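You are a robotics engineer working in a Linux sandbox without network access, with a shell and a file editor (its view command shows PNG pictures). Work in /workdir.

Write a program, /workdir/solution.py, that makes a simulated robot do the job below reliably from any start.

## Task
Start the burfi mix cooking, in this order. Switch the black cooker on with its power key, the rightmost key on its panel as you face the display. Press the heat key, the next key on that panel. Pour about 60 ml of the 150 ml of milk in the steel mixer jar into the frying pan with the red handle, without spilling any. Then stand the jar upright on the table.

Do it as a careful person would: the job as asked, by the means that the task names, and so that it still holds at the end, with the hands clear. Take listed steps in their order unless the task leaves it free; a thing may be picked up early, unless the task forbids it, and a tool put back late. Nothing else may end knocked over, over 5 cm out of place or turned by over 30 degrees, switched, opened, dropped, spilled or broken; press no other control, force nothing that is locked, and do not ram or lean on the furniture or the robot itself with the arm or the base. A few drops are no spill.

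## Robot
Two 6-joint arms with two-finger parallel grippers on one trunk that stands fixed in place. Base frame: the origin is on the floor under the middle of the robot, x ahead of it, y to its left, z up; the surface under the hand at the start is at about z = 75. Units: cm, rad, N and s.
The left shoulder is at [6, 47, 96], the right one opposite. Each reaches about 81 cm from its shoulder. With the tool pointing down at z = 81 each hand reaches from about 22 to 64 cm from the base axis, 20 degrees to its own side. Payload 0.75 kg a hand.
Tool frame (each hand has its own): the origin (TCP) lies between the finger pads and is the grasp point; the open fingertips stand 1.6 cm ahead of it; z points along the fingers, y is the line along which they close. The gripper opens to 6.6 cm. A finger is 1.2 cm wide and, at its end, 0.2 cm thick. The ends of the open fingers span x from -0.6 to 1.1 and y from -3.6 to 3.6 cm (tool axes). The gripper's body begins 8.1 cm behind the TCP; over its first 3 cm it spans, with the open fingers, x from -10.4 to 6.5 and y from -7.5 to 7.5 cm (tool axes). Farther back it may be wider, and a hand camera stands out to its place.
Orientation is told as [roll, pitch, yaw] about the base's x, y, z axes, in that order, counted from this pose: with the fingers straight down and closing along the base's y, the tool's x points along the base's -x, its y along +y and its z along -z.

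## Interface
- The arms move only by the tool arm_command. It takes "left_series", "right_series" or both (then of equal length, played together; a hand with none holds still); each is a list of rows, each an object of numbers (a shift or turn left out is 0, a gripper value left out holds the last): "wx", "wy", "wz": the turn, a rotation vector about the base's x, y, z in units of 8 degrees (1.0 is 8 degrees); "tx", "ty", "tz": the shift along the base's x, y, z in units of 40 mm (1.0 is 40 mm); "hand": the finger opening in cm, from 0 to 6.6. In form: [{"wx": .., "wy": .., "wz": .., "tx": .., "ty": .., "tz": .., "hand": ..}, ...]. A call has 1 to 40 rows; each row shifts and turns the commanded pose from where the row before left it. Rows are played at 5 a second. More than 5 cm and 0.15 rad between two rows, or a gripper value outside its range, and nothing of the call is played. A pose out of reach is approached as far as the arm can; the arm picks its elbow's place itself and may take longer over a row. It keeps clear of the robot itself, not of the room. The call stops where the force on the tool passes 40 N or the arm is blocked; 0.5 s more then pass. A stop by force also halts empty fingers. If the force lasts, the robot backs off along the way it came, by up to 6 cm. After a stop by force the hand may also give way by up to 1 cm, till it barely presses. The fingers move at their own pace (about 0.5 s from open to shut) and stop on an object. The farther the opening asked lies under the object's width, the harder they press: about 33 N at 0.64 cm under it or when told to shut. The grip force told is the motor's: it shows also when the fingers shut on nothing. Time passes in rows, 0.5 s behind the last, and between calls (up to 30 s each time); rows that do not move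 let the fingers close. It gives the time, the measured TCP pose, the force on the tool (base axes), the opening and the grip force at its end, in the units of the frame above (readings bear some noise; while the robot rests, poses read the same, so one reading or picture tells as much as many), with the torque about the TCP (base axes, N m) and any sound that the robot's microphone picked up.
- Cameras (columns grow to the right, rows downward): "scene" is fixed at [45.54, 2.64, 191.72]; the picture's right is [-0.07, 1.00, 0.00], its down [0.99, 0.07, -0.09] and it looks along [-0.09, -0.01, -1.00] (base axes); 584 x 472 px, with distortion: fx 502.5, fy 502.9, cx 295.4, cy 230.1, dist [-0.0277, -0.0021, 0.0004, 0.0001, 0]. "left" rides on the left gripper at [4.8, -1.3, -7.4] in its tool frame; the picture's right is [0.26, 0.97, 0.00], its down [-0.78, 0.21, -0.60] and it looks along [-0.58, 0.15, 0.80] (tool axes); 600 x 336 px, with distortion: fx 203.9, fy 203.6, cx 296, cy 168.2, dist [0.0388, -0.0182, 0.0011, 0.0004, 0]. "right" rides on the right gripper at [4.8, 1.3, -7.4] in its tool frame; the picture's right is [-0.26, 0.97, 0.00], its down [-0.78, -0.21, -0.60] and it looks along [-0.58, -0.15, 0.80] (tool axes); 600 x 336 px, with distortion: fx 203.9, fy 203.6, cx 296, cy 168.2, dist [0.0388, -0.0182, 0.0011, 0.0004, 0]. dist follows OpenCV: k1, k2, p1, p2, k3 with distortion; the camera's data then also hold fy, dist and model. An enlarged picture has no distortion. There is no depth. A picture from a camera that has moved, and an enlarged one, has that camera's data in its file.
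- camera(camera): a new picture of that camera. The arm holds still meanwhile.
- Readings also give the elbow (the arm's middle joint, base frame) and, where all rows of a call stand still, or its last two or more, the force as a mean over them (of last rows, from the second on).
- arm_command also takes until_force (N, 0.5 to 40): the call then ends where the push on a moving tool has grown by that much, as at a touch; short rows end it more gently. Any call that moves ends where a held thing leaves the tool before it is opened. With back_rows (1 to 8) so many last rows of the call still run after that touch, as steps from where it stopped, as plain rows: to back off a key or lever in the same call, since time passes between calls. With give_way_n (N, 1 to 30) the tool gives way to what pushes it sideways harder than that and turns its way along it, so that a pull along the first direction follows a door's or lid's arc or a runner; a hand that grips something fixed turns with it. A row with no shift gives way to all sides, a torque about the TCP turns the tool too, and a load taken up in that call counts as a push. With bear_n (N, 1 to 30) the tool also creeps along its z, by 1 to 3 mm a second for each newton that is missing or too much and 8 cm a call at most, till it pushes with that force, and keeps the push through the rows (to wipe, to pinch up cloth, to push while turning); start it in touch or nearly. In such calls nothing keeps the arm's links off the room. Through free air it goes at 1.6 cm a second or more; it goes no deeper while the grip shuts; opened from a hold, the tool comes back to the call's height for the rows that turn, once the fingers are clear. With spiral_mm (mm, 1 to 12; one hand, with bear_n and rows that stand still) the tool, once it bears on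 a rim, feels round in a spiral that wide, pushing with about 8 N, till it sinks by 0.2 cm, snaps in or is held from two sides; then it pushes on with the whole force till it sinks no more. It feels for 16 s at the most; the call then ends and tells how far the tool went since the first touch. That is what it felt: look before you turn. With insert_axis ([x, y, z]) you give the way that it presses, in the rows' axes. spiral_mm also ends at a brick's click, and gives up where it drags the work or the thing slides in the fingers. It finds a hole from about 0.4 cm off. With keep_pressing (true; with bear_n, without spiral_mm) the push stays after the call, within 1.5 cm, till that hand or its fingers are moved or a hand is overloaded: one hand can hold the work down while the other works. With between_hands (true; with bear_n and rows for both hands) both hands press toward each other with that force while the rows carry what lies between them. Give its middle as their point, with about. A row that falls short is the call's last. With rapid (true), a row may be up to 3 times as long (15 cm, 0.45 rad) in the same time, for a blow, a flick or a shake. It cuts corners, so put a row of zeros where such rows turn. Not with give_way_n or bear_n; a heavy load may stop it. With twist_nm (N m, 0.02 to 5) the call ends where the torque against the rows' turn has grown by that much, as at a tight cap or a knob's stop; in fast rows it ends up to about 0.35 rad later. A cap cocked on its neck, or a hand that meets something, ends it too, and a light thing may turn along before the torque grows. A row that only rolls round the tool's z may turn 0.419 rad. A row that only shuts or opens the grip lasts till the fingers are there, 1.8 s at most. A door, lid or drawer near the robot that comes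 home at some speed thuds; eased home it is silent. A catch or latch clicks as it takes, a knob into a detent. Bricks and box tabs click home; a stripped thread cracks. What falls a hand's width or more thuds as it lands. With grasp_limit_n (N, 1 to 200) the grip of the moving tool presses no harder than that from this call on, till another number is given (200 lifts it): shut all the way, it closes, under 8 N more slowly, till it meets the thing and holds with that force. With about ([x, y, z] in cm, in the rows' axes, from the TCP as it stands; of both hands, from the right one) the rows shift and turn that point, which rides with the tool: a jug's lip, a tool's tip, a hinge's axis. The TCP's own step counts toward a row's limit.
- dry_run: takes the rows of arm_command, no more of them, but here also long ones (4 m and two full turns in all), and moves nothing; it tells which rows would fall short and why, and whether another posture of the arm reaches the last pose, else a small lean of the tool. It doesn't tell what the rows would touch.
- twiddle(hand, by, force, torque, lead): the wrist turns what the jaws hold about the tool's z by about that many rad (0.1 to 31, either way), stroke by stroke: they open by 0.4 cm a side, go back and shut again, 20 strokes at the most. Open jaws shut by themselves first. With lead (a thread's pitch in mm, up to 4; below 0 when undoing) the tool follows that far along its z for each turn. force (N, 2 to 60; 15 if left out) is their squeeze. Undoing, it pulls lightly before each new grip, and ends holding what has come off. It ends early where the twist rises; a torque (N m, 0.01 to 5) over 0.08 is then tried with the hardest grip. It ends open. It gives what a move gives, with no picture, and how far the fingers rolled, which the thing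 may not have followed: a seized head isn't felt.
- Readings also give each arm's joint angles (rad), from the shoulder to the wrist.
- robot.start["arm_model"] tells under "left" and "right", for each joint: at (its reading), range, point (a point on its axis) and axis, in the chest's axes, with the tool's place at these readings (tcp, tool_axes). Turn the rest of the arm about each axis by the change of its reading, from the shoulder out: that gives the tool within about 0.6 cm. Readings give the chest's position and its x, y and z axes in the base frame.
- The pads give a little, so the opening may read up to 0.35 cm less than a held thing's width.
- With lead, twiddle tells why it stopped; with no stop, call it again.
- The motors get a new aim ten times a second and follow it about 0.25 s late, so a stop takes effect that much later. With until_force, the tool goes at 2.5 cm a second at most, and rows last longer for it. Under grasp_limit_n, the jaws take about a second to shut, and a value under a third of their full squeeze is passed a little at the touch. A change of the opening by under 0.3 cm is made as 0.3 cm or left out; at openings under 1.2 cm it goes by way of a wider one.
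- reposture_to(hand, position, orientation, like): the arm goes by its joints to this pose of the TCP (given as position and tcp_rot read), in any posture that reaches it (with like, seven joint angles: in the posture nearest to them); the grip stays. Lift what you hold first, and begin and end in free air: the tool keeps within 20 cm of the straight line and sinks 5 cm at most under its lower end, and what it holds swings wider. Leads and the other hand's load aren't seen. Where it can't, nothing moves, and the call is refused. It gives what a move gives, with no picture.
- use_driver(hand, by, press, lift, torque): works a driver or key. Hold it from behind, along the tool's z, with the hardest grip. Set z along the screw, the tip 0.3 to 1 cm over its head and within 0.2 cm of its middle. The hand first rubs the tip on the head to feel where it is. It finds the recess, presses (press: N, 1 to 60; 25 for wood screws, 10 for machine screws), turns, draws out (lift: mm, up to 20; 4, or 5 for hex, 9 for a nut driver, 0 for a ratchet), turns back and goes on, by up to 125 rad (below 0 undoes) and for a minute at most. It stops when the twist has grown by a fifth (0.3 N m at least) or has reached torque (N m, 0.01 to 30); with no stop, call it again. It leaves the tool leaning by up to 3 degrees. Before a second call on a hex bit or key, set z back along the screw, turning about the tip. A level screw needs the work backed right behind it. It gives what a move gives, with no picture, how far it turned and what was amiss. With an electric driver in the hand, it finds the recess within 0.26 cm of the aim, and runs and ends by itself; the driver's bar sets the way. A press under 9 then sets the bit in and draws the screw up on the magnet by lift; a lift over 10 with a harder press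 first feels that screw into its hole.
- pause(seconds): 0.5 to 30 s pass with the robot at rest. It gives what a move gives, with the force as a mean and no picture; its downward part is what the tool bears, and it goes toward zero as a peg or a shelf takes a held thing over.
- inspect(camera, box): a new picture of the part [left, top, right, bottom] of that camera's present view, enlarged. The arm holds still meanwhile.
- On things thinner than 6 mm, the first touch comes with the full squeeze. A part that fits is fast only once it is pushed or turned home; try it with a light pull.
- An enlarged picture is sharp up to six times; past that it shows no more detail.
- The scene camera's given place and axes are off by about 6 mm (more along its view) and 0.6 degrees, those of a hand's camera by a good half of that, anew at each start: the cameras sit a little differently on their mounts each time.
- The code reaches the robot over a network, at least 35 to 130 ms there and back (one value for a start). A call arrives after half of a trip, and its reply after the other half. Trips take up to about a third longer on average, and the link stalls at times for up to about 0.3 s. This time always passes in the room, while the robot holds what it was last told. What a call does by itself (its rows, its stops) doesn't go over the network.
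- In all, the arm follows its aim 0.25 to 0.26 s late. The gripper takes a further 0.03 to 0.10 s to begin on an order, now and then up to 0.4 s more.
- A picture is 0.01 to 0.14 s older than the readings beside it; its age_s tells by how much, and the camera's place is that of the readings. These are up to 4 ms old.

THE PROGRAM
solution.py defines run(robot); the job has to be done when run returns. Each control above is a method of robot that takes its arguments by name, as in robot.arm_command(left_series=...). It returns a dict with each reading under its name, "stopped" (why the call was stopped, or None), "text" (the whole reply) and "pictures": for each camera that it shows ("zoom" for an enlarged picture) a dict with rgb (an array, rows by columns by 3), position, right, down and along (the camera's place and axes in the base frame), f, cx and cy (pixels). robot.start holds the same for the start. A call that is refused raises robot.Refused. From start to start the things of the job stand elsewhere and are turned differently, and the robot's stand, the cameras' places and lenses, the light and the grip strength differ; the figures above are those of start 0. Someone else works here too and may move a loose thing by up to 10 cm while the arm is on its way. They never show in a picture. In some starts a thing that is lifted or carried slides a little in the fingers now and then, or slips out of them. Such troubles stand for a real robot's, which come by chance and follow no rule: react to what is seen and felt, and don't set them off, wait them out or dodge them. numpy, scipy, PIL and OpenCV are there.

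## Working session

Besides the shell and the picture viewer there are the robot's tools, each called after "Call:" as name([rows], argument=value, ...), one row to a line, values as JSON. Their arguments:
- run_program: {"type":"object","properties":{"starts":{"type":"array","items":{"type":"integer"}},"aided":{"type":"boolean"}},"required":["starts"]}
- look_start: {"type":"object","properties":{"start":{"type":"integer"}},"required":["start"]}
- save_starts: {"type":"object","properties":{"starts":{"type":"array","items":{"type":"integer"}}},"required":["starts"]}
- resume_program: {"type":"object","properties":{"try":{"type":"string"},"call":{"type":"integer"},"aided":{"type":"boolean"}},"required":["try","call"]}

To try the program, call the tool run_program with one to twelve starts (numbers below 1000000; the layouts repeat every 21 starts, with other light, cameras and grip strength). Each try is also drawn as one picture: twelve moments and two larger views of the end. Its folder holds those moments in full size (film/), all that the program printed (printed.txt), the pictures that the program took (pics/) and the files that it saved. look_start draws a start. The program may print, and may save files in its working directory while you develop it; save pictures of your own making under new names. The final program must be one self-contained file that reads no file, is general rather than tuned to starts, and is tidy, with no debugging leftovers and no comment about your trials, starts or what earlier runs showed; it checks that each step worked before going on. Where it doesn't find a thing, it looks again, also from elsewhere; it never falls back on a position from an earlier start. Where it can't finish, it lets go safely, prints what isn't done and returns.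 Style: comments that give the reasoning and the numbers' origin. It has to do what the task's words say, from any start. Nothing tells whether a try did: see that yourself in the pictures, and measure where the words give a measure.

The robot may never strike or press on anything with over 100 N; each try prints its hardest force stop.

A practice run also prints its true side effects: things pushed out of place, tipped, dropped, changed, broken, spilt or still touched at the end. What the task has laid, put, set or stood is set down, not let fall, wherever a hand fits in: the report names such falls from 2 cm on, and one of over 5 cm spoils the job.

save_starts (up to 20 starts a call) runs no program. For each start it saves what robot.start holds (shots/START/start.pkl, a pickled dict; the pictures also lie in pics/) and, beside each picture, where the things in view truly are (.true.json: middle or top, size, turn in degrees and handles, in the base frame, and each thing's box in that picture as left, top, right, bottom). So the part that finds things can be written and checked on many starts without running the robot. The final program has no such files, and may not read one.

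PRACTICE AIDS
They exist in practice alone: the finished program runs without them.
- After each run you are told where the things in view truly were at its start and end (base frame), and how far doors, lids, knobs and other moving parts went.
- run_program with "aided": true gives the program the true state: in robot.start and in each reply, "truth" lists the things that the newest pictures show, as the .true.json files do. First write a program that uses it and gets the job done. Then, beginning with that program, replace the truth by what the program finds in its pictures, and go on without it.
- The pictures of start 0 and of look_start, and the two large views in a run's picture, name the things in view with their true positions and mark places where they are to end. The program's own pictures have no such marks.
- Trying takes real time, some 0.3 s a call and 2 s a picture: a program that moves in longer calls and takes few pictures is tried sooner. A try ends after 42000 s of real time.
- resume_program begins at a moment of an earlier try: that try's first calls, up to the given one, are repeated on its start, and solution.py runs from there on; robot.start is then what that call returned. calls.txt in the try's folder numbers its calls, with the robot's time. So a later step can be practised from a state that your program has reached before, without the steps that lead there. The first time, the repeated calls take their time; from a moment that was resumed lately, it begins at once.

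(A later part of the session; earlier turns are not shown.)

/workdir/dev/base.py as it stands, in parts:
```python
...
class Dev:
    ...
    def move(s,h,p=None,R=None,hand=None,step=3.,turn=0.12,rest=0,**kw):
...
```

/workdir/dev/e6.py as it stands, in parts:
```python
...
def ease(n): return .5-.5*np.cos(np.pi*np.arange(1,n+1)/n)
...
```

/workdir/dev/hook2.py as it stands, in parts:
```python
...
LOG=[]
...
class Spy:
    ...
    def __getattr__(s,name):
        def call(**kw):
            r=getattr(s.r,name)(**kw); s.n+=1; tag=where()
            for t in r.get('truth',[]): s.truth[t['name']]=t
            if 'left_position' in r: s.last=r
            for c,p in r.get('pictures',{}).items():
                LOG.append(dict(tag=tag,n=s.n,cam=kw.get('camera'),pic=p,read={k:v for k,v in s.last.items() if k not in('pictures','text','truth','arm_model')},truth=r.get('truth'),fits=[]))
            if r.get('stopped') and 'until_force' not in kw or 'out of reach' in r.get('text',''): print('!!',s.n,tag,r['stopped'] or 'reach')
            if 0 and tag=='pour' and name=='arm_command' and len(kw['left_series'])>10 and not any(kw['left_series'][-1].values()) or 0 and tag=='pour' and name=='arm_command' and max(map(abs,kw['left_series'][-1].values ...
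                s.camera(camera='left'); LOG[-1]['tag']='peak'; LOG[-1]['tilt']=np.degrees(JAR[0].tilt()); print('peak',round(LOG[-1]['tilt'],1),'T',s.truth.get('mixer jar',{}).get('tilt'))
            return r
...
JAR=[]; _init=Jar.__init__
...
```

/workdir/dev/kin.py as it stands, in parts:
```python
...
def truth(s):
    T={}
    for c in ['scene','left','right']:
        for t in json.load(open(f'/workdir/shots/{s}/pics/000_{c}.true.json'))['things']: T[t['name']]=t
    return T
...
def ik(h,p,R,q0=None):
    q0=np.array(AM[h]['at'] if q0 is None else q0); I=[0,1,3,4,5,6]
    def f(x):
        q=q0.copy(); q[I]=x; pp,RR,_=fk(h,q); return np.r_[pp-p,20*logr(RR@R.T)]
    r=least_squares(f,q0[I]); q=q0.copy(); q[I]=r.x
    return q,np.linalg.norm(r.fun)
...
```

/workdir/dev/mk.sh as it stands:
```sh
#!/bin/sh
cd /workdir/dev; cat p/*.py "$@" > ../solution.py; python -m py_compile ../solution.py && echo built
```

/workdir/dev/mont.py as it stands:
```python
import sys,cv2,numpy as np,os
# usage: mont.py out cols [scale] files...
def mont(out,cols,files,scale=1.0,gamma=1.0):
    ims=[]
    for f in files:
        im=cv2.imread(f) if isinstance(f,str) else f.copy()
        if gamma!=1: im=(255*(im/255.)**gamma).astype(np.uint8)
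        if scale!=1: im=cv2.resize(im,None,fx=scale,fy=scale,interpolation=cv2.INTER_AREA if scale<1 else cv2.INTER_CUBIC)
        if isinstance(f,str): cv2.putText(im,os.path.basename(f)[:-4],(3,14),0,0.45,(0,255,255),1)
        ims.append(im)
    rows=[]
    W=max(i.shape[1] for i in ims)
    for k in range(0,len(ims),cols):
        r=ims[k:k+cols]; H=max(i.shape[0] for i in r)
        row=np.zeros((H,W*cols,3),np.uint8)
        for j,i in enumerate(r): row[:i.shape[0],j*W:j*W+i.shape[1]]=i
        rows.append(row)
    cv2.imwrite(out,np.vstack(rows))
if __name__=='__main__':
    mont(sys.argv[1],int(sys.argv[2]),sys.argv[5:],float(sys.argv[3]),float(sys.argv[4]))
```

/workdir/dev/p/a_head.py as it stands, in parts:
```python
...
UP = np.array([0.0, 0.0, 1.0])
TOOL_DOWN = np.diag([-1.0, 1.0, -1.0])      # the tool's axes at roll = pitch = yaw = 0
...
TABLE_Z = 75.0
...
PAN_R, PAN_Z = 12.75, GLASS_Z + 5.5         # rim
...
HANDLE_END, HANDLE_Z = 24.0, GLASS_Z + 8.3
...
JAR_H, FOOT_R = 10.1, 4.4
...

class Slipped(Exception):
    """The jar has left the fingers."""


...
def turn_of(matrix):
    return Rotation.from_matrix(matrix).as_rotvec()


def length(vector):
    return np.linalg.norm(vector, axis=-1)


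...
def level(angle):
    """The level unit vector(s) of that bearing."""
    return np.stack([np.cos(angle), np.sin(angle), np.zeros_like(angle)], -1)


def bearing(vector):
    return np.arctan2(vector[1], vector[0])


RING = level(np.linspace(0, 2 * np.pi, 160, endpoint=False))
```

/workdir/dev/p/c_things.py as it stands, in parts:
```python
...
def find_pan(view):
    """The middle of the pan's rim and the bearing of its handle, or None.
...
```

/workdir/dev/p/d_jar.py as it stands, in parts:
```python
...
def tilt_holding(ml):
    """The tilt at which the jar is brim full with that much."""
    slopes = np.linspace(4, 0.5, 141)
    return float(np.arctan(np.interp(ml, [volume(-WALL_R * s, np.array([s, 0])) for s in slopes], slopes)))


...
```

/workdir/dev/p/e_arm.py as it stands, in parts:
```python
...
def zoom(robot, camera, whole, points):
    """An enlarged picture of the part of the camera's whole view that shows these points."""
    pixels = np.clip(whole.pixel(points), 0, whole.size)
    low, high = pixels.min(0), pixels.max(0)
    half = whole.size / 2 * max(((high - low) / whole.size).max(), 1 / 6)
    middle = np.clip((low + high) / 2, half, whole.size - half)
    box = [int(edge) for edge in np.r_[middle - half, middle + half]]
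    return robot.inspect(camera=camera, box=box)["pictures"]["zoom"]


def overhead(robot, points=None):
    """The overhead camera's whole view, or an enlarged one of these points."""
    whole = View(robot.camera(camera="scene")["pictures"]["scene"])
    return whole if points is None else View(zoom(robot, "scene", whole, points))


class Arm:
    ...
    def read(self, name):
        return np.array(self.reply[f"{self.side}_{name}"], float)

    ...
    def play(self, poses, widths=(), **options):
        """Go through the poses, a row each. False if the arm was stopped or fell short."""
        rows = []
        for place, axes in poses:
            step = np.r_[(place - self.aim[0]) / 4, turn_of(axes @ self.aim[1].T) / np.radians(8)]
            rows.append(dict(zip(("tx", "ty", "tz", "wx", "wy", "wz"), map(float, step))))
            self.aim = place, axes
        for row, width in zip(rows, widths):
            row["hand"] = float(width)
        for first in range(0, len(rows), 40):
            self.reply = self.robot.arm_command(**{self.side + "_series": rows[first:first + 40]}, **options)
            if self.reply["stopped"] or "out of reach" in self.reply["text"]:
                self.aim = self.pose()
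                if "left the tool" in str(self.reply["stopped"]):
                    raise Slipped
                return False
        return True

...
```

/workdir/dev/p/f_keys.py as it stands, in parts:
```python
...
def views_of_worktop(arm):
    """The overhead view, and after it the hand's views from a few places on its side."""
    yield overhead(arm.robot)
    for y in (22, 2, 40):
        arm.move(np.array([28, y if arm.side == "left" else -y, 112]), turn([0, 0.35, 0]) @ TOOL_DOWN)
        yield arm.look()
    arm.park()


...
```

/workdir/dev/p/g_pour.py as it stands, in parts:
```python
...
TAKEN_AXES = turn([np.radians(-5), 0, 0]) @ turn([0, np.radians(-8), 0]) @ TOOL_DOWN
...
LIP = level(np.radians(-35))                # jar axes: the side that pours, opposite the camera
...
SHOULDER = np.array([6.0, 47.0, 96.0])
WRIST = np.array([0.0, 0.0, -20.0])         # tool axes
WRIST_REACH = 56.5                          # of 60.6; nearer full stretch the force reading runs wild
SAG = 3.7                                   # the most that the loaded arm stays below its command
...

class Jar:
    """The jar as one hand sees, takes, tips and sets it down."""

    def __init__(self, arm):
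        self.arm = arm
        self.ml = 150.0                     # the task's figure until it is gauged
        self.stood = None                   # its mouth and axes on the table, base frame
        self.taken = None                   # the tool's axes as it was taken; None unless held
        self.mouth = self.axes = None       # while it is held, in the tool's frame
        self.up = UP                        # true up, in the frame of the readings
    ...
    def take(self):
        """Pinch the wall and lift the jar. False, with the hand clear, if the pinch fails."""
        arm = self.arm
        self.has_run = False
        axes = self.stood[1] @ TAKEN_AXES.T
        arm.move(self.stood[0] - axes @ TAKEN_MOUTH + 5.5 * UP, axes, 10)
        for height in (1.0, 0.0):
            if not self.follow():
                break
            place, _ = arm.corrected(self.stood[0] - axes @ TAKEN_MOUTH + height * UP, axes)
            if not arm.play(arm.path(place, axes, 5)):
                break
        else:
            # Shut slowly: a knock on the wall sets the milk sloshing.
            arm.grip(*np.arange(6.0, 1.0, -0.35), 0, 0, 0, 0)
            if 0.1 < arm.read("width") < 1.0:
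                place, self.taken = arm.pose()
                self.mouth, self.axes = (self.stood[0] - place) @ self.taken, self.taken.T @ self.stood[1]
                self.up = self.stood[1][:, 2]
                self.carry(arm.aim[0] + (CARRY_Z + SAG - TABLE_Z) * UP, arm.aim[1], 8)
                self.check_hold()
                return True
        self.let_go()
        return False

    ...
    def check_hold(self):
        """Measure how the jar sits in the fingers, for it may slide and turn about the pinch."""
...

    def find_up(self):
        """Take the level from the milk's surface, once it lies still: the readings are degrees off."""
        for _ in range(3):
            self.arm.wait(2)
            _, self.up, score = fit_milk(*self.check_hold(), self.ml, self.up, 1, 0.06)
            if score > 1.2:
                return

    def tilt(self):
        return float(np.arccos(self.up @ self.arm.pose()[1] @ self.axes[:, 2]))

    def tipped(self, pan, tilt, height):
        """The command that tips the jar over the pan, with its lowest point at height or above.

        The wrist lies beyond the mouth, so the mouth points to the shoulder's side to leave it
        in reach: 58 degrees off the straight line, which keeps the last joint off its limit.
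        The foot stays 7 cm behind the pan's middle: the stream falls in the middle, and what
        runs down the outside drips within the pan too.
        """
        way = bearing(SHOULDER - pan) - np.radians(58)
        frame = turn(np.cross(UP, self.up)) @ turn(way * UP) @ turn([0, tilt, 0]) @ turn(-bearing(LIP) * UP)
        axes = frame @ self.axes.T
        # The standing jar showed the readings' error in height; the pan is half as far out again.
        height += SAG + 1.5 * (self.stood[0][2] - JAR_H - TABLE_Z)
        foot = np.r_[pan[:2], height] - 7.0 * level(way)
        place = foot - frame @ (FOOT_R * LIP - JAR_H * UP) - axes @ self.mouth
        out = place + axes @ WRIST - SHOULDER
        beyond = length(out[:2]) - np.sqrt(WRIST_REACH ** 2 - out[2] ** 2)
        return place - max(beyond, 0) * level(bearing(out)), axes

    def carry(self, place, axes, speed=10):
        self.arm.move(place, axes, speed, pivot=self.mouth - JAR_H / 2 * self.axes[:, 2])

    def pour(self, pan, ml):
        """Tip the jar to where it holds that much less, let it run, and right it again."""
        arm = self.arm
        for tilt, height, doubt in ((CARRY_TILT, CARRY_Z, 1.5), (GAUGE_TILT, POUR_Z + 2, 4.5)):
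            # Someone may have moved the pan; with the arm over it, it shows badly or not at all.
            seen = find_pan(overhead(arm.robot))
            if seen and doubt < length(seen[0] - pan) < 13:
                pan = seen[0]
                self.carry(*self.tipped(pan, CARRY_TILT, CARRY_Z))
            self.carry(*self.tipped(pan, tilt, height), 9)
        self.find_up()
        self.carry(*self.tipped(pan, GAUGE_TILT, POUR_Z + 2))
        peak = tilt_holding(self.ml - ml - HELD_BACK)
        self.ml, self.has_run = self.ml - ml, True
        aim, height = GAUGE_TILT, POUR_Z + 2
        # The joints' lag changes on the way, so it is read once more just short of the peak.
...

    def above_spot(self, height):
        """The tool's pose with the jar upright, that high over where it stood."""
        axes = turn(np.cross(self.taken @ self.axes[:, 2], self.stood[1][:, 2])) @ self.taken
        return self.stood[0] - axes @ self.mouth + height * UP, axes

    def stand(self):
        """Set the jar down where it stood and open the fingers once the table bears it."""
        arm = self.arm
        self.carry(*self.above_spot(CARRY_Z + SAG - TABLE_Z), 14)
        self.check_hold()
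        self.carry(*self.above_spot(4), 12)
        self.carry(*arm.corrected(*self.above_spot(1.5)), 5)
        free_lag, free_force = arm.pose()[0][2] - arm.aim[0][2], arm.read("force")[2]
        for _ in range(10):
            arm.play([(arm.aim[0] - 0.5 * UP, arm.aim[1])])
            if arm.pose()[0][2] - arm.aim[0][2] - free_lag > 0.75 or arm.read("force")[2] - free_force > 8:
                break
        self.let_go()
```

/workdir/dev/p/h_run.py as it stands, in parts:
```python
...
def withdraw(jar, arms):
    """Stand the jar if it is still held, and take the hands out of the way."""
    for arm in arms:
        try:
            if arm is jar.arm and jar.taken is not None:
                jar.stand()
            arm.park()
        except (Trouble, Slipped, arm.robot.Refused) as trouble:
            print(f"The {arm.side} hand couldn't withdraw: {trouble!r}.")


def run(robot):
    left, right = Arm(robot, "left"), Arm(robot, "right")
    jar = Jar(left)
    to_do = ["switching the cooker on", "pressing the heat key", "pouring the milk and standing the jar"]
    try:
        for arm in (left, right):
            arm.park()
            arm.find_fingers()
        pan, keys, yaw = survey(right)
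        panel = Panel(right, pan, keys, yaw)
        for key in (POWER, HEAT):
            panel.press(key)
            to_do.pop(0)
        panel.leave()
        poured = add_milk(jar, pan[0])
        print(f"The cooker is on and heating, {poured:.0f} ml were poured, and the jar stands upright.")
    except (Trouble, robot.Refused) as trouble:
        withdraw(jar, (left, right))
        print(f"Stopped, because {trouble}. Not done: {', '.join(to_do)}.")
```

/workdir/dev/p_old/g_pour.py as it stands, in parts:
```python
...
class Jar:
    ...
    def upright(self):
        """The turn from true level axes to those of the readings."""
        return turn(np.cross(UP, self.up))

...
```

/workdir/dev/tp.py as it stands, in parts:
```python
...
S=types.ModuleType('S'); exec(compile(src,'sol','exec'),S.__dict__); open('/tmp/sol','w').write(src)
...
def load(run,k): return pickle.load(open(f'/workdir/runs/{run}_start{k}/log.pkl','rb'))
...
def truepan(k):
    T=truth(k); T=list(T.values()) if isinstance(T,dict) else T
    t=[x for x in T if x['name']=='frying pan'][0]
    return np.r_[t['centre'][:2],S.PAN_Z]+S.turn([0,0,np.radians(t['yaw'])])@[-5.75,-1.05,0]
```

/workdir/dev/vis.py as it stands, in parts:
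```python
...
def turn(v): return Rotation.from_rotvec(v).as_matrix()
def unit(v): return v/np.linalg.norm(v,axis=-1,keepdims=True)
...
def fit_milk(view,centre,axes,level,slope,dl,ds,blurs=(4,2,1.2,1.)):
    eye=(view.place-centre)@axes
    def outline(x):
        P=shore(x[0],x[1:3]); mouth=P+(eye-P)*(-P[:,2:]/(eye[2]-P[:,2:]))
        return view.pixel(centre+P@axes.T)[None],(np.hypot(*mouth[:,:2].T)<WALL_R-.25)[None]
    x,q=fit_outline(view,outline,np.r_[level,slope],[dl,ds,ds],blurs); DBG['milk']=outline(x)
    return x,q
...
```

```bash
cd /workdir/dev && cp -r p p_019 && python - <<'E'
s=open('p/g_pour.py').read()
a=s.index('WRIST_REACH = '); b=s.index('class Jar:')
s=s[:a]+'''WRIST_REACH = 54.0                          # farther out, friction alone reads as the 40 N that stop the arm
SAG = 3.7                                   # how far the loaded arm stays below a rising command

# Heights of the jar's lowest point, as commanded.
CARRY_Z = HANDLE_Z + 1.5 + SAG
GAUGE_Z = HANDLE_Z + 2.5
POUR_Z = PAN_Z + 1.5                        # clear of the pan, and no higher, or the milk splashes

CARRY_TILT = 0.15
GAUGE_TILTS = np.radians([24, 20, 16])      # the shoreline shows whole, well below the lip
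BRINK = np.radians(9)                       # so far short of brim full, nothing slops over
POUR_RATE = np.radians(12)                  # a second; a trickle would cling to the outside
HELD_BACK = 11.0                            # the milk stands 2.5 mm over the lip, on 42 square cm


'''+s[b:]
s=s.replace("self.carry(arm.aim[0] + (CARRY_Z + SAG - TABLE_Z) * UP","self.carry(arm.aim[0] + (CARRY_Z - TABLE_Z) * UP")
s=s.replace("self.above_spot(CARRY_Z + SAG - TABLE_Z)","self.above_spot(CARRY_Z - TABLE_Z)")
a=s.index('    def find_up(self):'); b=s.index('    def above_spot(')
s=s[:a]+'''    def tilt(self):
        return float(np.arccos(self.up @ self.arm.pose()[1] @ self.axes[:, 2]))

    def tipped(self, pan, tilt, height, reach=WRIST_REACH):
        """The command that tips the jar over the pan, or as near to it as the wrist's reach allows.

        The wrist lies beyond the mouth, so the mouth points to the shoulder's side, and the more
        toward it the more room the last joint gains by the tilt. The foot stays 8 cm behind the
        pan's middle: the stream falls in the middle, and what runs down the outside drips within
        the pan too.
        """
        way = bearing(SHOULDER - pan) - np.radians(64) + 0.35 * tilt
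        frame = turn(np.cross(UP, self.up)) @ turn(way * UP) @ turn([0, tilt, 0]) @ turn(-bearing(LIP) * UP)
        axes = frame @ self.axes.T
        # The standing jar showed the readings' error in height; the pan is twice as far out.
        height += 2 * np.clip(self.stood[0][2] - JAR_H - TABLE_Z, -0.7, 1.3) - 0.5
        foot = np.r_[pan[:2], height] - 8.0 * level(way)
        place = foot - frame @ (FOOT_R * LIP - JAR_H * UP) - axes @ self.mouth
        out = wrist_of(place, axes)
        beyond = length(out[:2]) - np.sqrt(reach ** 2 - out[2] ** 2)
        return place - max(beyond, 0) * level(bearing(out)), axes

    def carry(self, place, axes, speed=9):
        self.arm.move(place, axes, speed, pivot=self.mouth - JAR_H / 2 * self.axes[:, 2])

    def pour(self, pan, ml):
        """Tip the jar to where it holds that much less, let it run, and right it again."""
        arm = self.arm
        peak, brink = tilt_holding(self.ml - ml - HELD_BACK), tilt_holding(self.ml) - BRINK
        for doubt in (1.5, 4.5):
            # Someone may have moved the pan; with the arm beside it, it shows badly or not at all.
            seen = find_pan(overhead(arm.robot))
            if seen and doubt < length(seen[0] - pan) < 13:
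                pan = seen[0]
            # With the elbow still, the shoulder only sinks as the jar tips, and so hardly lags.
            reach = length(wrist_of(*self.tipped(pan, peak, POUR_Z)))
            self.carry(*self.tipped(pan, CARRY_TILT, CARRY_Z, reach))
        # The readings are degrees off, so the level is taken from the milk, once it lies still.
        for tilt in GAUGE_TILTS:
            self.carry(*self.tipped(pan, tilt, GAUGE_Z, reach))
            arm.wait(2)
            _, self.up, score = fit_milk(*self.check_hold(), self.ml, self.up, 1, 0.06)
            if score > 1.35:                # a still shoreline gives 1.4 and more
                break
        self.carry(*self.tipped(pan, brink, POUR_Z + 1, reach), 6)
        aim = peak + brink - self.tilt()    # the wrist's lag stays the same from here on
        rows = [self.tipped(pan, brink + f * (aim - brink), POUR_Z + max(1 - 2 * f, 0), reach)
                for f in ease(round(5 * (aim - brink) / POUR_RATE))]
        self.ml, self.has_run = self.ml - ml, True
        if arm.play(rows + rows[-1:] * 8):
            # The shoulder turns back here, so its command has to lead by the sag at once.
            arm.play([self.tipped(pan, aim + f * (CARRY_TILT - aim),
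                                  np.interp(f, [0, 0.12, 1], [POUR_Z, POUR_Z + SAG, CARRY_Z])) for f in ease(16)])
        self.carry(*self.tipped(pan, CARRY_TILT, CARRY_Z), 6)

'''+s[b:]
s=s.replace('''class Jar:
''','''def wrist_of(place, axes):
    """Where the wrist is from the shoulder."""
    return place + axes @ WRIST - SHOULDER


class Jar:
''')
open('p/g_pour.py','w').write(s)
E
cat > t30.py <<'E'
from tp import *
# dry kinematic run of pour() with an ideal arm
class Rob:
    def __init__(s): s.calls=[]
class FA(S.Arm):
    def __init__(s,aim): s.aim=aim; s.q=None; s.robot=None; s.log=[]; s.side='left'
    def pose(s): return s.aim
    def wait(s,t): pass
    def play(s,poses,widths=(),**o):
        rec=[]
        for p,R in poses:
            d=np.linalg.norm(p-s.aim[0]); a=np.linalg.norm(S.turn_of(R@s.aim[1].T)); s.aim=(p,R)
            s.q,e=ik('left',p,R,s.q if s.q is not None else [.5,-.1,0,1.9,.2,1.5,.5]); F=R@j.axes; m=p+R@j.mouth
            rec.append(np.r_[d,a,e,s.q[[0,1,3,4,5,6]],np.degrees(np.arccos(F[2,2])),m+F@(S.FOOT_R*S.LIP-S.JAR_H*S.UP)-pan*[1,1,0],m+F@(S.RIM_R*S.LIP)-pan*[1,1,0]])
        s.log.append(np.array(rec)); return True
S.find_pan=lambda v:None; S.overhead=lambda r:None; S.fit_milk=lambda *a:(0,UPV,2); S.Jar.check_hold=lambda s:()
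UPV=S.unit(np.array([float(x) for x in os.environ.get('UPV','0 0 1').split()]))
for k in map(int,sys.argv[1:]) if sys.argv[1:] else range(21):
    pan=truepan(k); c=np.r_[truth(k)['mixer jar']['centre'][:2],85.35]
    R=S.TAKEN_AXES.T; arm=FA((c-R@S.TAKEN_MOUTH+19.7*S.UP,R)); j=S.Jar(arm); j.axes=S.TAKEN_AXES; j.mouth=S.TAKEN_MOUTH; j.stood=(c,np.eye(3))
    j.pour(pan,60); A=np.concatenate(arm.log)
    print(k,'max step',A[:,:3].max(0),'j4 min %.2f j6 %.2f..%.2f j7 max %.2f'%(A[:,5].min(),A[:,7].min(),A[:,7].max(),A[:,8].max()),'gauge foot',arm.log[2][-1,10:13],'peak lip',arm.log[4][-1,13:],'foot',arm.log[4][-1,10:13])
    if len(sys.argv)==2:
        for x in arm.log[2:]: print(x[::2]); print()
E
python t30.py; UPV="-0.15 -0.03 1" python t30.py 0 9 17 13; UPV="0.07 0.07 1" python t30.py 0 9 17 13;  python t30.py 5
```

```text
0 max step [1.89 0.09 0.  ] j4 min 1.14 j6 0.67..1.53 j7 max 2.87 gauge foot [-11.76   6.58  92.  ] peak lip [-2.36  3.44 93.3 ] foot [-3.26 -5.24 88.2 ]
1 max step [1.76 0.09 0.  ] j4 min 1.14 j6 0.60..1.54 j7 max 2.91 gauge foot [-10.22   4.42  92.  ] peak lip [ 0.06  0.73 93.3 ] foot [-0.63 -7.97 88.2 ]
2 max step [1.75 0.09 0.  ] j4 min 1.14 j6 0.60..1.59 j7 max 2.91 gauge foot [-10.76   2.68  92.  ] peak lip [-0.06  0.73 93.3 ] foot [ 0.64 -7.97 88.2 ]
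3 max step [1.9  0.09 0.  ] j4 min 1.14 j6 0.66..1.55 j7 max 2.88 gauge foot [-9.85  3.31 92.  ] peak lip [ 0.05  0.73 93.3 ] foot [-0.56 -7.98 88.2 ]
4 max step [1.75 0.09 0.  ] j4 min 1.14 j6 0.60..1.54 j7 max 2.91 gauge foot [-10.27   4.12  92.  ] peak lip [ 0.04  0.73 93.3 ] foot [-0.48 -7.99 88.2 ]
5 max step [1.79 0.09 0.  ] j4 min 1.14 j6 0.61..1.54 j7 max 2.90 gauge foot [-10.39   3.26  92.  ] peak lip [-0.    0.73 93.3 ] foot [ 0.02 -8.   88.2 ]
6 max step [1.75 0.09 0.  ] j4 min 1.14 j6 0.63..1.55 j7 max 2.89 gauge foot [-10.1    3.15  92.  ] peak lip [ 0.02  0.73 93.3 ] foot [-0.22 -8.   88.2 ]
7 max step [1.77 0.09 0.  ] j4 min 1.14 j6 0.61..1.56 j7 max 2.90 gauge foot [-10.29   3.22  92.  ] peak lip [ 0.01  0.73 93.3 ] foot [-0.06 -8.   88.2 ]
8 max step [1.89 0.09 0.  ] j4 min 1.14 j6 0.67..1.62 j7 max 2.88 gauge foot [-10.21   1.72  92.  ] peak lip [-0.06  0.73 93.3 ] foot [ 0.68 -7.97 88.2 ]
9 max step [1.57 0.09 0.  ] j4 min 1.14 j6 0.59..1.61 j7 max 2.94 gauge foot [-11.28   4.3   92.  ] peak lip [-0.03  0.73 93.3 ] foot [ 0.31 -7.99 88.2 ]
10 max step [1.78 0.09 0.  ] j4 min 1.14 j6 0.61..1.60 j7 max 2.90 gauge foot [-10.69   1.58  92.  ] peak lip [-0.11  0.73 93.3 ] foot [ 1.21 -7.91 88.2 ]
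11 max step [1.75 0.09 0.  ] j4 min 1.14 j6 0.63..1.51 j7 max 2.89 gauge foot [-10.29   2.36  92.  ] peak lip [-0.04  0.73 93.3 ] foot [ 0.38 -7.99 88.2 ]
12 max step [1.75 0.09 0.  ] j4 min 1.14 j6 0.60..1.59 j7 max 2.91 gauge foot [-10.66   2.9   92.  ] peak lip [-0.04  0.73 93.3 ] foot [ 0.44 -7.99 88.2 ]
13 max step [1.85 0.09 0.  ] j4 min 1.14 j6 0.64..1.53 j7 max 2.89 gauge foot [-10.38   1.47  92.  ] peak lip [-0.09  0.73 93.3 ] foot [ 1.   -7.94 88.2 ]
14 max step [1.76 0.09 0.  ] j4 min 1.14 j6 0.62..1.52 j7 max 2.90 gauge foot [-10.37   2.59  92.  ] peak lip [-0.03  0.73 93.3 ] foot [ 0.33 -7.99 88.2 ]
15 max step [1.65 0.09 0.  ] j4 min 1.14 j6 0.59..1.60 j7 max 2.92 gauge foot [-10.82   3.73  92.  ] peak lip [-0.02  0.73 93.3 ] foot [ 0.18 -8.   88.2 ]
16 max step [1.75 0.09 0.  ] j4 min 1.14 j6 0.63..1.57 j7 max 2.89 gauge foot [-10.51   1.54  92.  ] peak lip [-0.1   0.73 93.3 ] foot [ 1.07 -7.93 88.2 ]
17 max step [1.79 0.09 0.  ] j4 min 1.14 j6 0.60..1.55 j7 max 2.91 gauge foot [-9.75  5.   92.  ] peak lip [ 0.12  0.72 93.3 ] foot [-1.29 -7.9  88.2 ]
18 max step [1.76 0.09 0.  ] j4 min 1.14 j6 0.63..1.51 j7 max 2.89 gauge foot [-10.2   3.   92. ] peak lip [ 0.    0.73 93.3 ] foot [-0.05 -8.   88.2 ]
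19 max step [1.9  0.09 0.  ] j4 min 1.14 j6 0.64..1.60 j7 max 2.89 gauge foot [-10.11   2.74  92.  ] peak lip [ 0.    0.73 93.3 ] foot [-0.01 -8.   88.2 ]
20 max step [1.74 0.09 0.  ] j4 min 1.14 j6 0.64..1.54 j7 max 2.89 gauge foot [-10.34   1.92  92.  ] peak lip [-0.06  0.73 93.3 ] foot [ 0.67 -7.97 88.2 ]
0 max step [1.84 0.09 0.  ] j4 min 1.14 j6 0.56..1.53 j7 max 2.93 gauge foot [-11.76   6.58  92.  ] peak lip [-2.02  2.18 93.63] foot [-2.14 -6.35 88.2 ]
9 max step [1.57 0.09 0.  ] j4 min 1.14 j6 0.43..1.61 j7 max 3.02 gauge foot [-11.28   4.3   92.  ] peak lip [-0.8   0.58 93.45] foot [ 0.31 -7.99 88.2 ]
17 max step [1.67 0.09 0.  ] j4 min 1.14 j6 0.47..1.55 j7 max 2.98 gauge foot [-9.75  5.   92.  ] peak lip [-0.67  0.57 93.71] foot [-1.29 -7.89 88.2 ]
13 max step [1.66 0.09 0.  ] j4 min 1.14 j6 0.50..1.53 j7 max 2.94 gauge foot [-10.38   1.47  92.  ] peak lip [-0.85  0.58 93.34] foot [ 0.99 -7.94 88.2 ]
0 max step [1.88 0.09 0.  ] j4 min 1.14 j6 0.71..1.53 j7 max 2.87 gauge foot [-11.76   6.58  92.  ] peak lip [-1.88  3.44 92.61] foot [-3.11 -5.58 88.2 ]
9 max step [1.59 0.09 0.  ] j4 min 1.14 j6 0.68..1.61 j7 max 2.93 gauge foot [-11.28   4.3   92.  ] peak lip [ 0.31  1.07 92.69] foot [ 0.31 -7.99 88.2 ]
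17 max step [1.77 0.09 0.  ] j4 min 1.14 j6 0.68..1.55 j7 max 2.90 gauge foot [-9.75  5.   92.  ] peak lip [ 0.45  1.06 92.58] foot [-1.29 -7.9  88.2 ]
13 max step [1.91 0.09 0.  ] j4 min 1.14 j6 0.71..1.53 j7 max 2.88 gauge foot [-10.38   1.47  92.  ] peak lip [ 0.07  1.17 92.75] foot [ 0.83 -7.83 88.2 ]
5 max step [1.79 0.09 0.  ] j4 min 1.14 j6 0.61..1.54 j7 max 2.90 gauge foot [-10.39   3.26  92.  ] peak lip [-0.    0.73 93.3 ] foot [ 0.02 -8.   88.2 ]
[[  0.4    0.02   0.     0.99   0.07   1.58   0.08   1.23   2.89   9.63 -13.18   9.21  94.51 -12.56  11.34 104.37]
 [  1.49   0.07   0.     0.95   0.1    1.57   0.18   1.12   2.86  16.3  -11.89   6.48  93.3  -11.11   9.73 102.84]
 [  1.09   0.05   0.     0.91   0.14   1.57   0.29   1.01   2.82  22.97 -10.59   3.69  92.17  -9.7    8.04 101.26]]

[[  0.22   0.01   0.     0.9    0.15   1.58   0.31   0.99   2.8   24.45 -10.25   3.07  91.89  -9.35   7.65 100.86]
 [  0.94   0.04   0.     0.87   0.18   1.58   0.38   0.93   2.77  27.67  -9.24   1.7   91.11  -8.36   6.79  99.8 ]
 [  1.1    0.04   0.     0.85   0.22   1.58   0.48   0.85   2.7   32.21  -7.81  -0.24  90.03  -6.97   5.53  98.29]
 [  0.63   0.02   0.     0.83   0.26   1.58   0.56   0.8    2.64  35.43  -6.79  -1.62  89.3   -5.99   4.62  97.22]]

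[[ 0.24  0.01  0.    0.82  0.27  1.57  0.59  0.78  2.62 36.5  -6.46 -2.04 89.14 -5.68  4.35 96.94]
 [ 1.07  0.05  0.    0.8   0.3   1.57  0.72  0.72  2.53 41.08 -5.03 -3.6  88.7  -4.37  3.41 95.96]
 [ 1.29  0.07  0.    0.76  0.36  1.57  0.95  0.65  2.34 48.09 -2.74 -5.78 88.2  -2.35  2.09 94.55]
 [ 0.9   0.05  0.    0.73  0.4   1.57  1.18  0.61  2.16 54.25 -0.77 -7.4  88.2  -0.66  1.1  93.67]
 [ 0.2   0.01  0.    0.72  0.42  1.57  1.28  0.61  2.07 56.69  0.02 -8.   88.2  -0.    0.73 93.3 ]
 [ 0.    0.    0.    0.72  0.42  1.57  1.28  0.61  2.07 56.69  0.02 -8.   88.2  -0.    0.73 93.3 ]
 [ 0.    0.    0.    0.72  0.42  1.57  1.28  0.61  2.07 56.69  0.02 -8.   88.2  -0.    0.73 93.3 ]
 [ 0.    0.    0.    0.72  0.42  1.57  1.28  0.61  2.07 56.69  0.02 -8.   88.2  -0.    0.73 93.3 ]
 [ 0.    0.    0.    0.72  0.42  1.57  1.28  0.61  2.07 56.69  0.02 -8.   88.2  -0.    0.73 93.3 ]]

[[  0.33   0.01   0.     0.72   0.42   1.56   1.24   0.61   2.11  56.22  -0.01  -8.    88.5    0.     0.69  93.67]
 [  1.57   0.04   0.     0.74   0.41   1.45   1.     0.67   2.36  52.63  -0.18  -8.    90.8    0.01   0.35  96.5 ]
 [  0.71   0.07   0.     0.77   0.44   1.28   0.72   0.81   2.61  46.    -0.51  -7.98  92.23  -0.02  -0.36  98.86]
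 [  1.36   0.08   0.     0.82   0.47   1.14   0.5    0.97   2.77  37.33  -1.92  -6.89  92.8   -1.16  -0.38 100.51]
 [  1.73   0.09   0.     0.87   0.43   1.14   0.34   1.11   2.85  27.95  -4.76  -3.84  93.42  -3.86   1.29 102.09]
 [  1.39   0.08   0.     0.93   0.39   1.14   0.21   1.23   2.88  19.28  -6.88  -0.98  93.99  -6.01   2.76 103.35]
 [  0.89   0.06   0.     0.97   0.38   1.14   0.12   1.32   2.9   12.65  -8.11   1.13  94.43  -7.39   3.76 104.17]
 [  0.37   0.03   0.     1.     0.38   1.14   0.07   1.37   2.9    9.06  -8.64   2.2   94.67  -8.04   4.23 104.56]]

[[  0.     0.     0.     1.     0.37   1.14   0.06   1.37   2.9    8.59  -8.7    2.34  94.7   -8.12   4.29 104.61]]
```

```bash
cd /workdir/dev && cat ../runs/019_start34/printed.txt | cut -c1-250; python - <<'E'
from tp import *
L=load('019',34)
for l in L:
    if l['n']>50: print(l['n'],l['tag'],l['cam'],np.array(l['read']['left_position']),[(n,o[0] if o else None,o[-1] if o else None) for n,o in l['fits']])
print([np.array(truth(k)['mixer jar']['centre'][:2]) for k in range(21)])
print(sorted({n for k in range(21) for n in truth(k)}))
E
cat mont.py
```

```text
!! 50 take stopped in row 13 (left hand): the held thing left the tool; the commanded pose is now the measured one
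The jar slipped out of the fingers; milk may have been spilled.
!! 78 locate reach
!! 79 locate reach
Stopped, because the left arm can't go on: out of reach. Not done: pouring the milk and standing the jar.
54 locate left [21.47 25.67 99.69] []
56 locate left [17.28 28.63 98.95] []
57 locate.gauge left [17.28 28.63 98.95] [('fit_rim', array([30.67, 24.53, 85.23]), 0.7551483102381169)]
59 locate left [20.01 45.01 99.22] []
60 locate.gauge left [20.01 45.01 99.22] [('fit_rim', array([22.  , 35.43, 85.59]), 0.729315105370817)]
62 locate left [36.52 26.58 99.04] []
63 locate.gauge left [36.52 26.58 99.04] [('fit_rim', array([44.96, 27.53, 87.74]), 0.6537936142168678)]
66 locate scene [ 23.96  57.89 103.65] []
68 locate left [23.   30.81 99.11] []
70 locate left [17.71 30.3  99.09] []
71 locate.gauge left [17.71 30.3  99.09] [('fit_rim', array([21.45, 29.98, 85.31]), 0.7049168737289229)]
73 locate left [39.35 28.45 98.96] []
74 locate.gauge left [39.35 28.45 98.96] [('fit_rim', array([48.58, 28.51, 85.63]), 0.8035730033332587)]
75 locate.gauge left [39.35 28.45 98.96] [('fit_rim', array([42.15, 29.38, 86.  ]), 0.604279238688054)]
77 locate left [ 28.26  22.05 111.73] []
84  scene [ 23.44  58.4  104.6 ] []
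85  scene [ 23.44  58.4  104.6 ] []
[array([27.9, 24.8]), array([24.8, 26.7]), array([30.9, 37.8]), array([33.3, 27.3]), array([29.4, 26.2]), array([24.9, 26.8]), array([29.4, 28.2]), array([33.8, 27.4]), array([41.1, 26.2]), array([26.5, 38.1]), array([28.6, 38.3]), array([27.9, 18.5]), array([30.5, 38.1]), array([26.9, 25.6]), array([26.6, 23.7]), array([26. , 36.3]), array([25.3, 31.5]), array([33.7, 18.6]), array([26.1, 22.9]), array([24.4, 34.9]), array([32.2, 24.6])]
['burfi portion', 'checked towel', 'flowered plate', 'frying pan', 'ghee lump', 'heat key', 'induction cooker', 'minus key', 'mixer jar', 'mixer jar lid', 'peanut bowl', 'plus key', 'polythene sheet', 'power key', 'speed knob', 'steel tumbler', 'white plate', 'wooden paddle']
import sys,cv2,numpy as np,os
# usage: mont.py out cols [scale] files...
def mont(out,cols,files,scale=1.0,gamma=1.0):
    ims=[]
    for f in files:
        im=cv2.imread(f) if isinstance(f,str) else f.copy()
        if gamma!=1: im=(255*(im/255.)**gamma).astype(np.uint8)
        if scale!=1: im=cv2.resize(im,None,fx=scale,fy=scale,interpolation=cv2.INTER_AREA if scale<1 else cv2.INTER_CUBIC)
        if isinstance(f,str): cv2.putText(im,os.path.basename(f)[:-4],(3,14),0,0.45,(0,255,255),1)
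        ims.append(im)
    rows=[]
    W=max(i.shape[1] for i in ims)
    for k in range(0,len(ims),cols):
        r=ims[k:k+cols]; H=max(i.shape[0] for i in r)
        row=np.zeros((H,W*cols,3),np.uint8)
        for j,i in enumerate(r): row[:i.shape[0],j*W:j*W+i.shape[1]]=i
        rows.append(row)
    cv2.imwrite(out,np.vstack(rows))
if __name__=='__main__':
    mont(sys.argv[1],int(sys.argv[2]),sys.argv[5:],float(sys.argv[3]),float(sys.argv[4]))
```

```bash
cd /workdir/dev && python - <<'E'
s=open('p/f_keys.py').read()
s=s.replace('''    for y in (22, 2, 40):
        arm.move(np.array([28, y if arm.side == "left" else -y, 112]), turn([0, 0.35, 0]) @ TOOL_DOWN)
''','''    for x, y, z in ((28, 22, 112), (22, 10, 108), (32, 40, 112)):
        arm.move(np.array([x, y if arm.side == "left" else -y, z]), turn([0, 0.35, 0]) @ TOOL_DOWN)
''')
open('p/f_keys.py','w').write(s)
s=open('p/h_run.py').read()
s=s.replace('print(f"The cooker is on and heating, {poured:.0f} ml were poured, and the jar stands upright.")','print(f"Both keys were pressed, {poured:.0f} ml were poured, and the jar stands upright.")')
s=s.replace('''    except (Trouble, robot.Refused) as trouble:
        withdraw''','''    except (Trouble, robot.Refused) as trouble:
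        withdraw''')
s=s.replace("except (Trouble, Slipped, arm.robot.Refused) as trouble:","except (Trouble, arm.robot.Refused) as trouble:").replace("{trouble!r}","{trouble}")
open('p/h_run.py','w').write(s)
s=open('p/a_head.py').read()
s=s.replace('''class Slipped(Exception):
    """The jar has left the fingers."""
''','''class Slipped(Trouble):
    """The jar has left the fingers."""
''')
open('p/a_head.py','w').write(s)
for f in ('p/e_arm.py','p/g_pour.py'):
    s=open(f).read(); s=s.replace('raise Slipped\n','raise Slipped("the jar slipped out of the fingers")\n'); open(f,'w').write(s)
s=open('hook2.py').read()
a=s.index("            if 0 and tag=='pour'"); b=s.index("            return r\n")
s=s[:a]+'''            if tag=='pour' and name=='arm_command' and len(kw['left_series'])>10 and max(map(abs,kw['left_series'][-1].values()))<1e-6:
                s.camera(camera='left'); LOG[-1]['tag']='peak'; LOG[-1]['tilt']=np.degrees(JAR[0].tilt()); LOG[-1]['aim']=JAR[0].arm.aim; s.after=True
            elif name=='arm_command' and s.__dict__.get('after'):
                s.after=False; overhead(s,[l['fits'][0][1][0] for l in LOG if l['tag']=='survey' and l['fits']][0]+22*RING); LOG[-1]['tag']='after'; LOG.pop(-2)
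'''+s[b:]
open('hook2.py','w').write(s)
E
./mk.sh hook2.py; grep -n "Slipped" p/*.py
```

```text
built
p/a_head.py:49:class Slipped(Trouble):
p/e_arm.py:55:                    raise Slipped("the jar slipped out of the fingers")
p/g_pour.py:134:            raise Slipped("the jar slipped out of the fingers")
p/h_run.py:15:        except Slipped:
```

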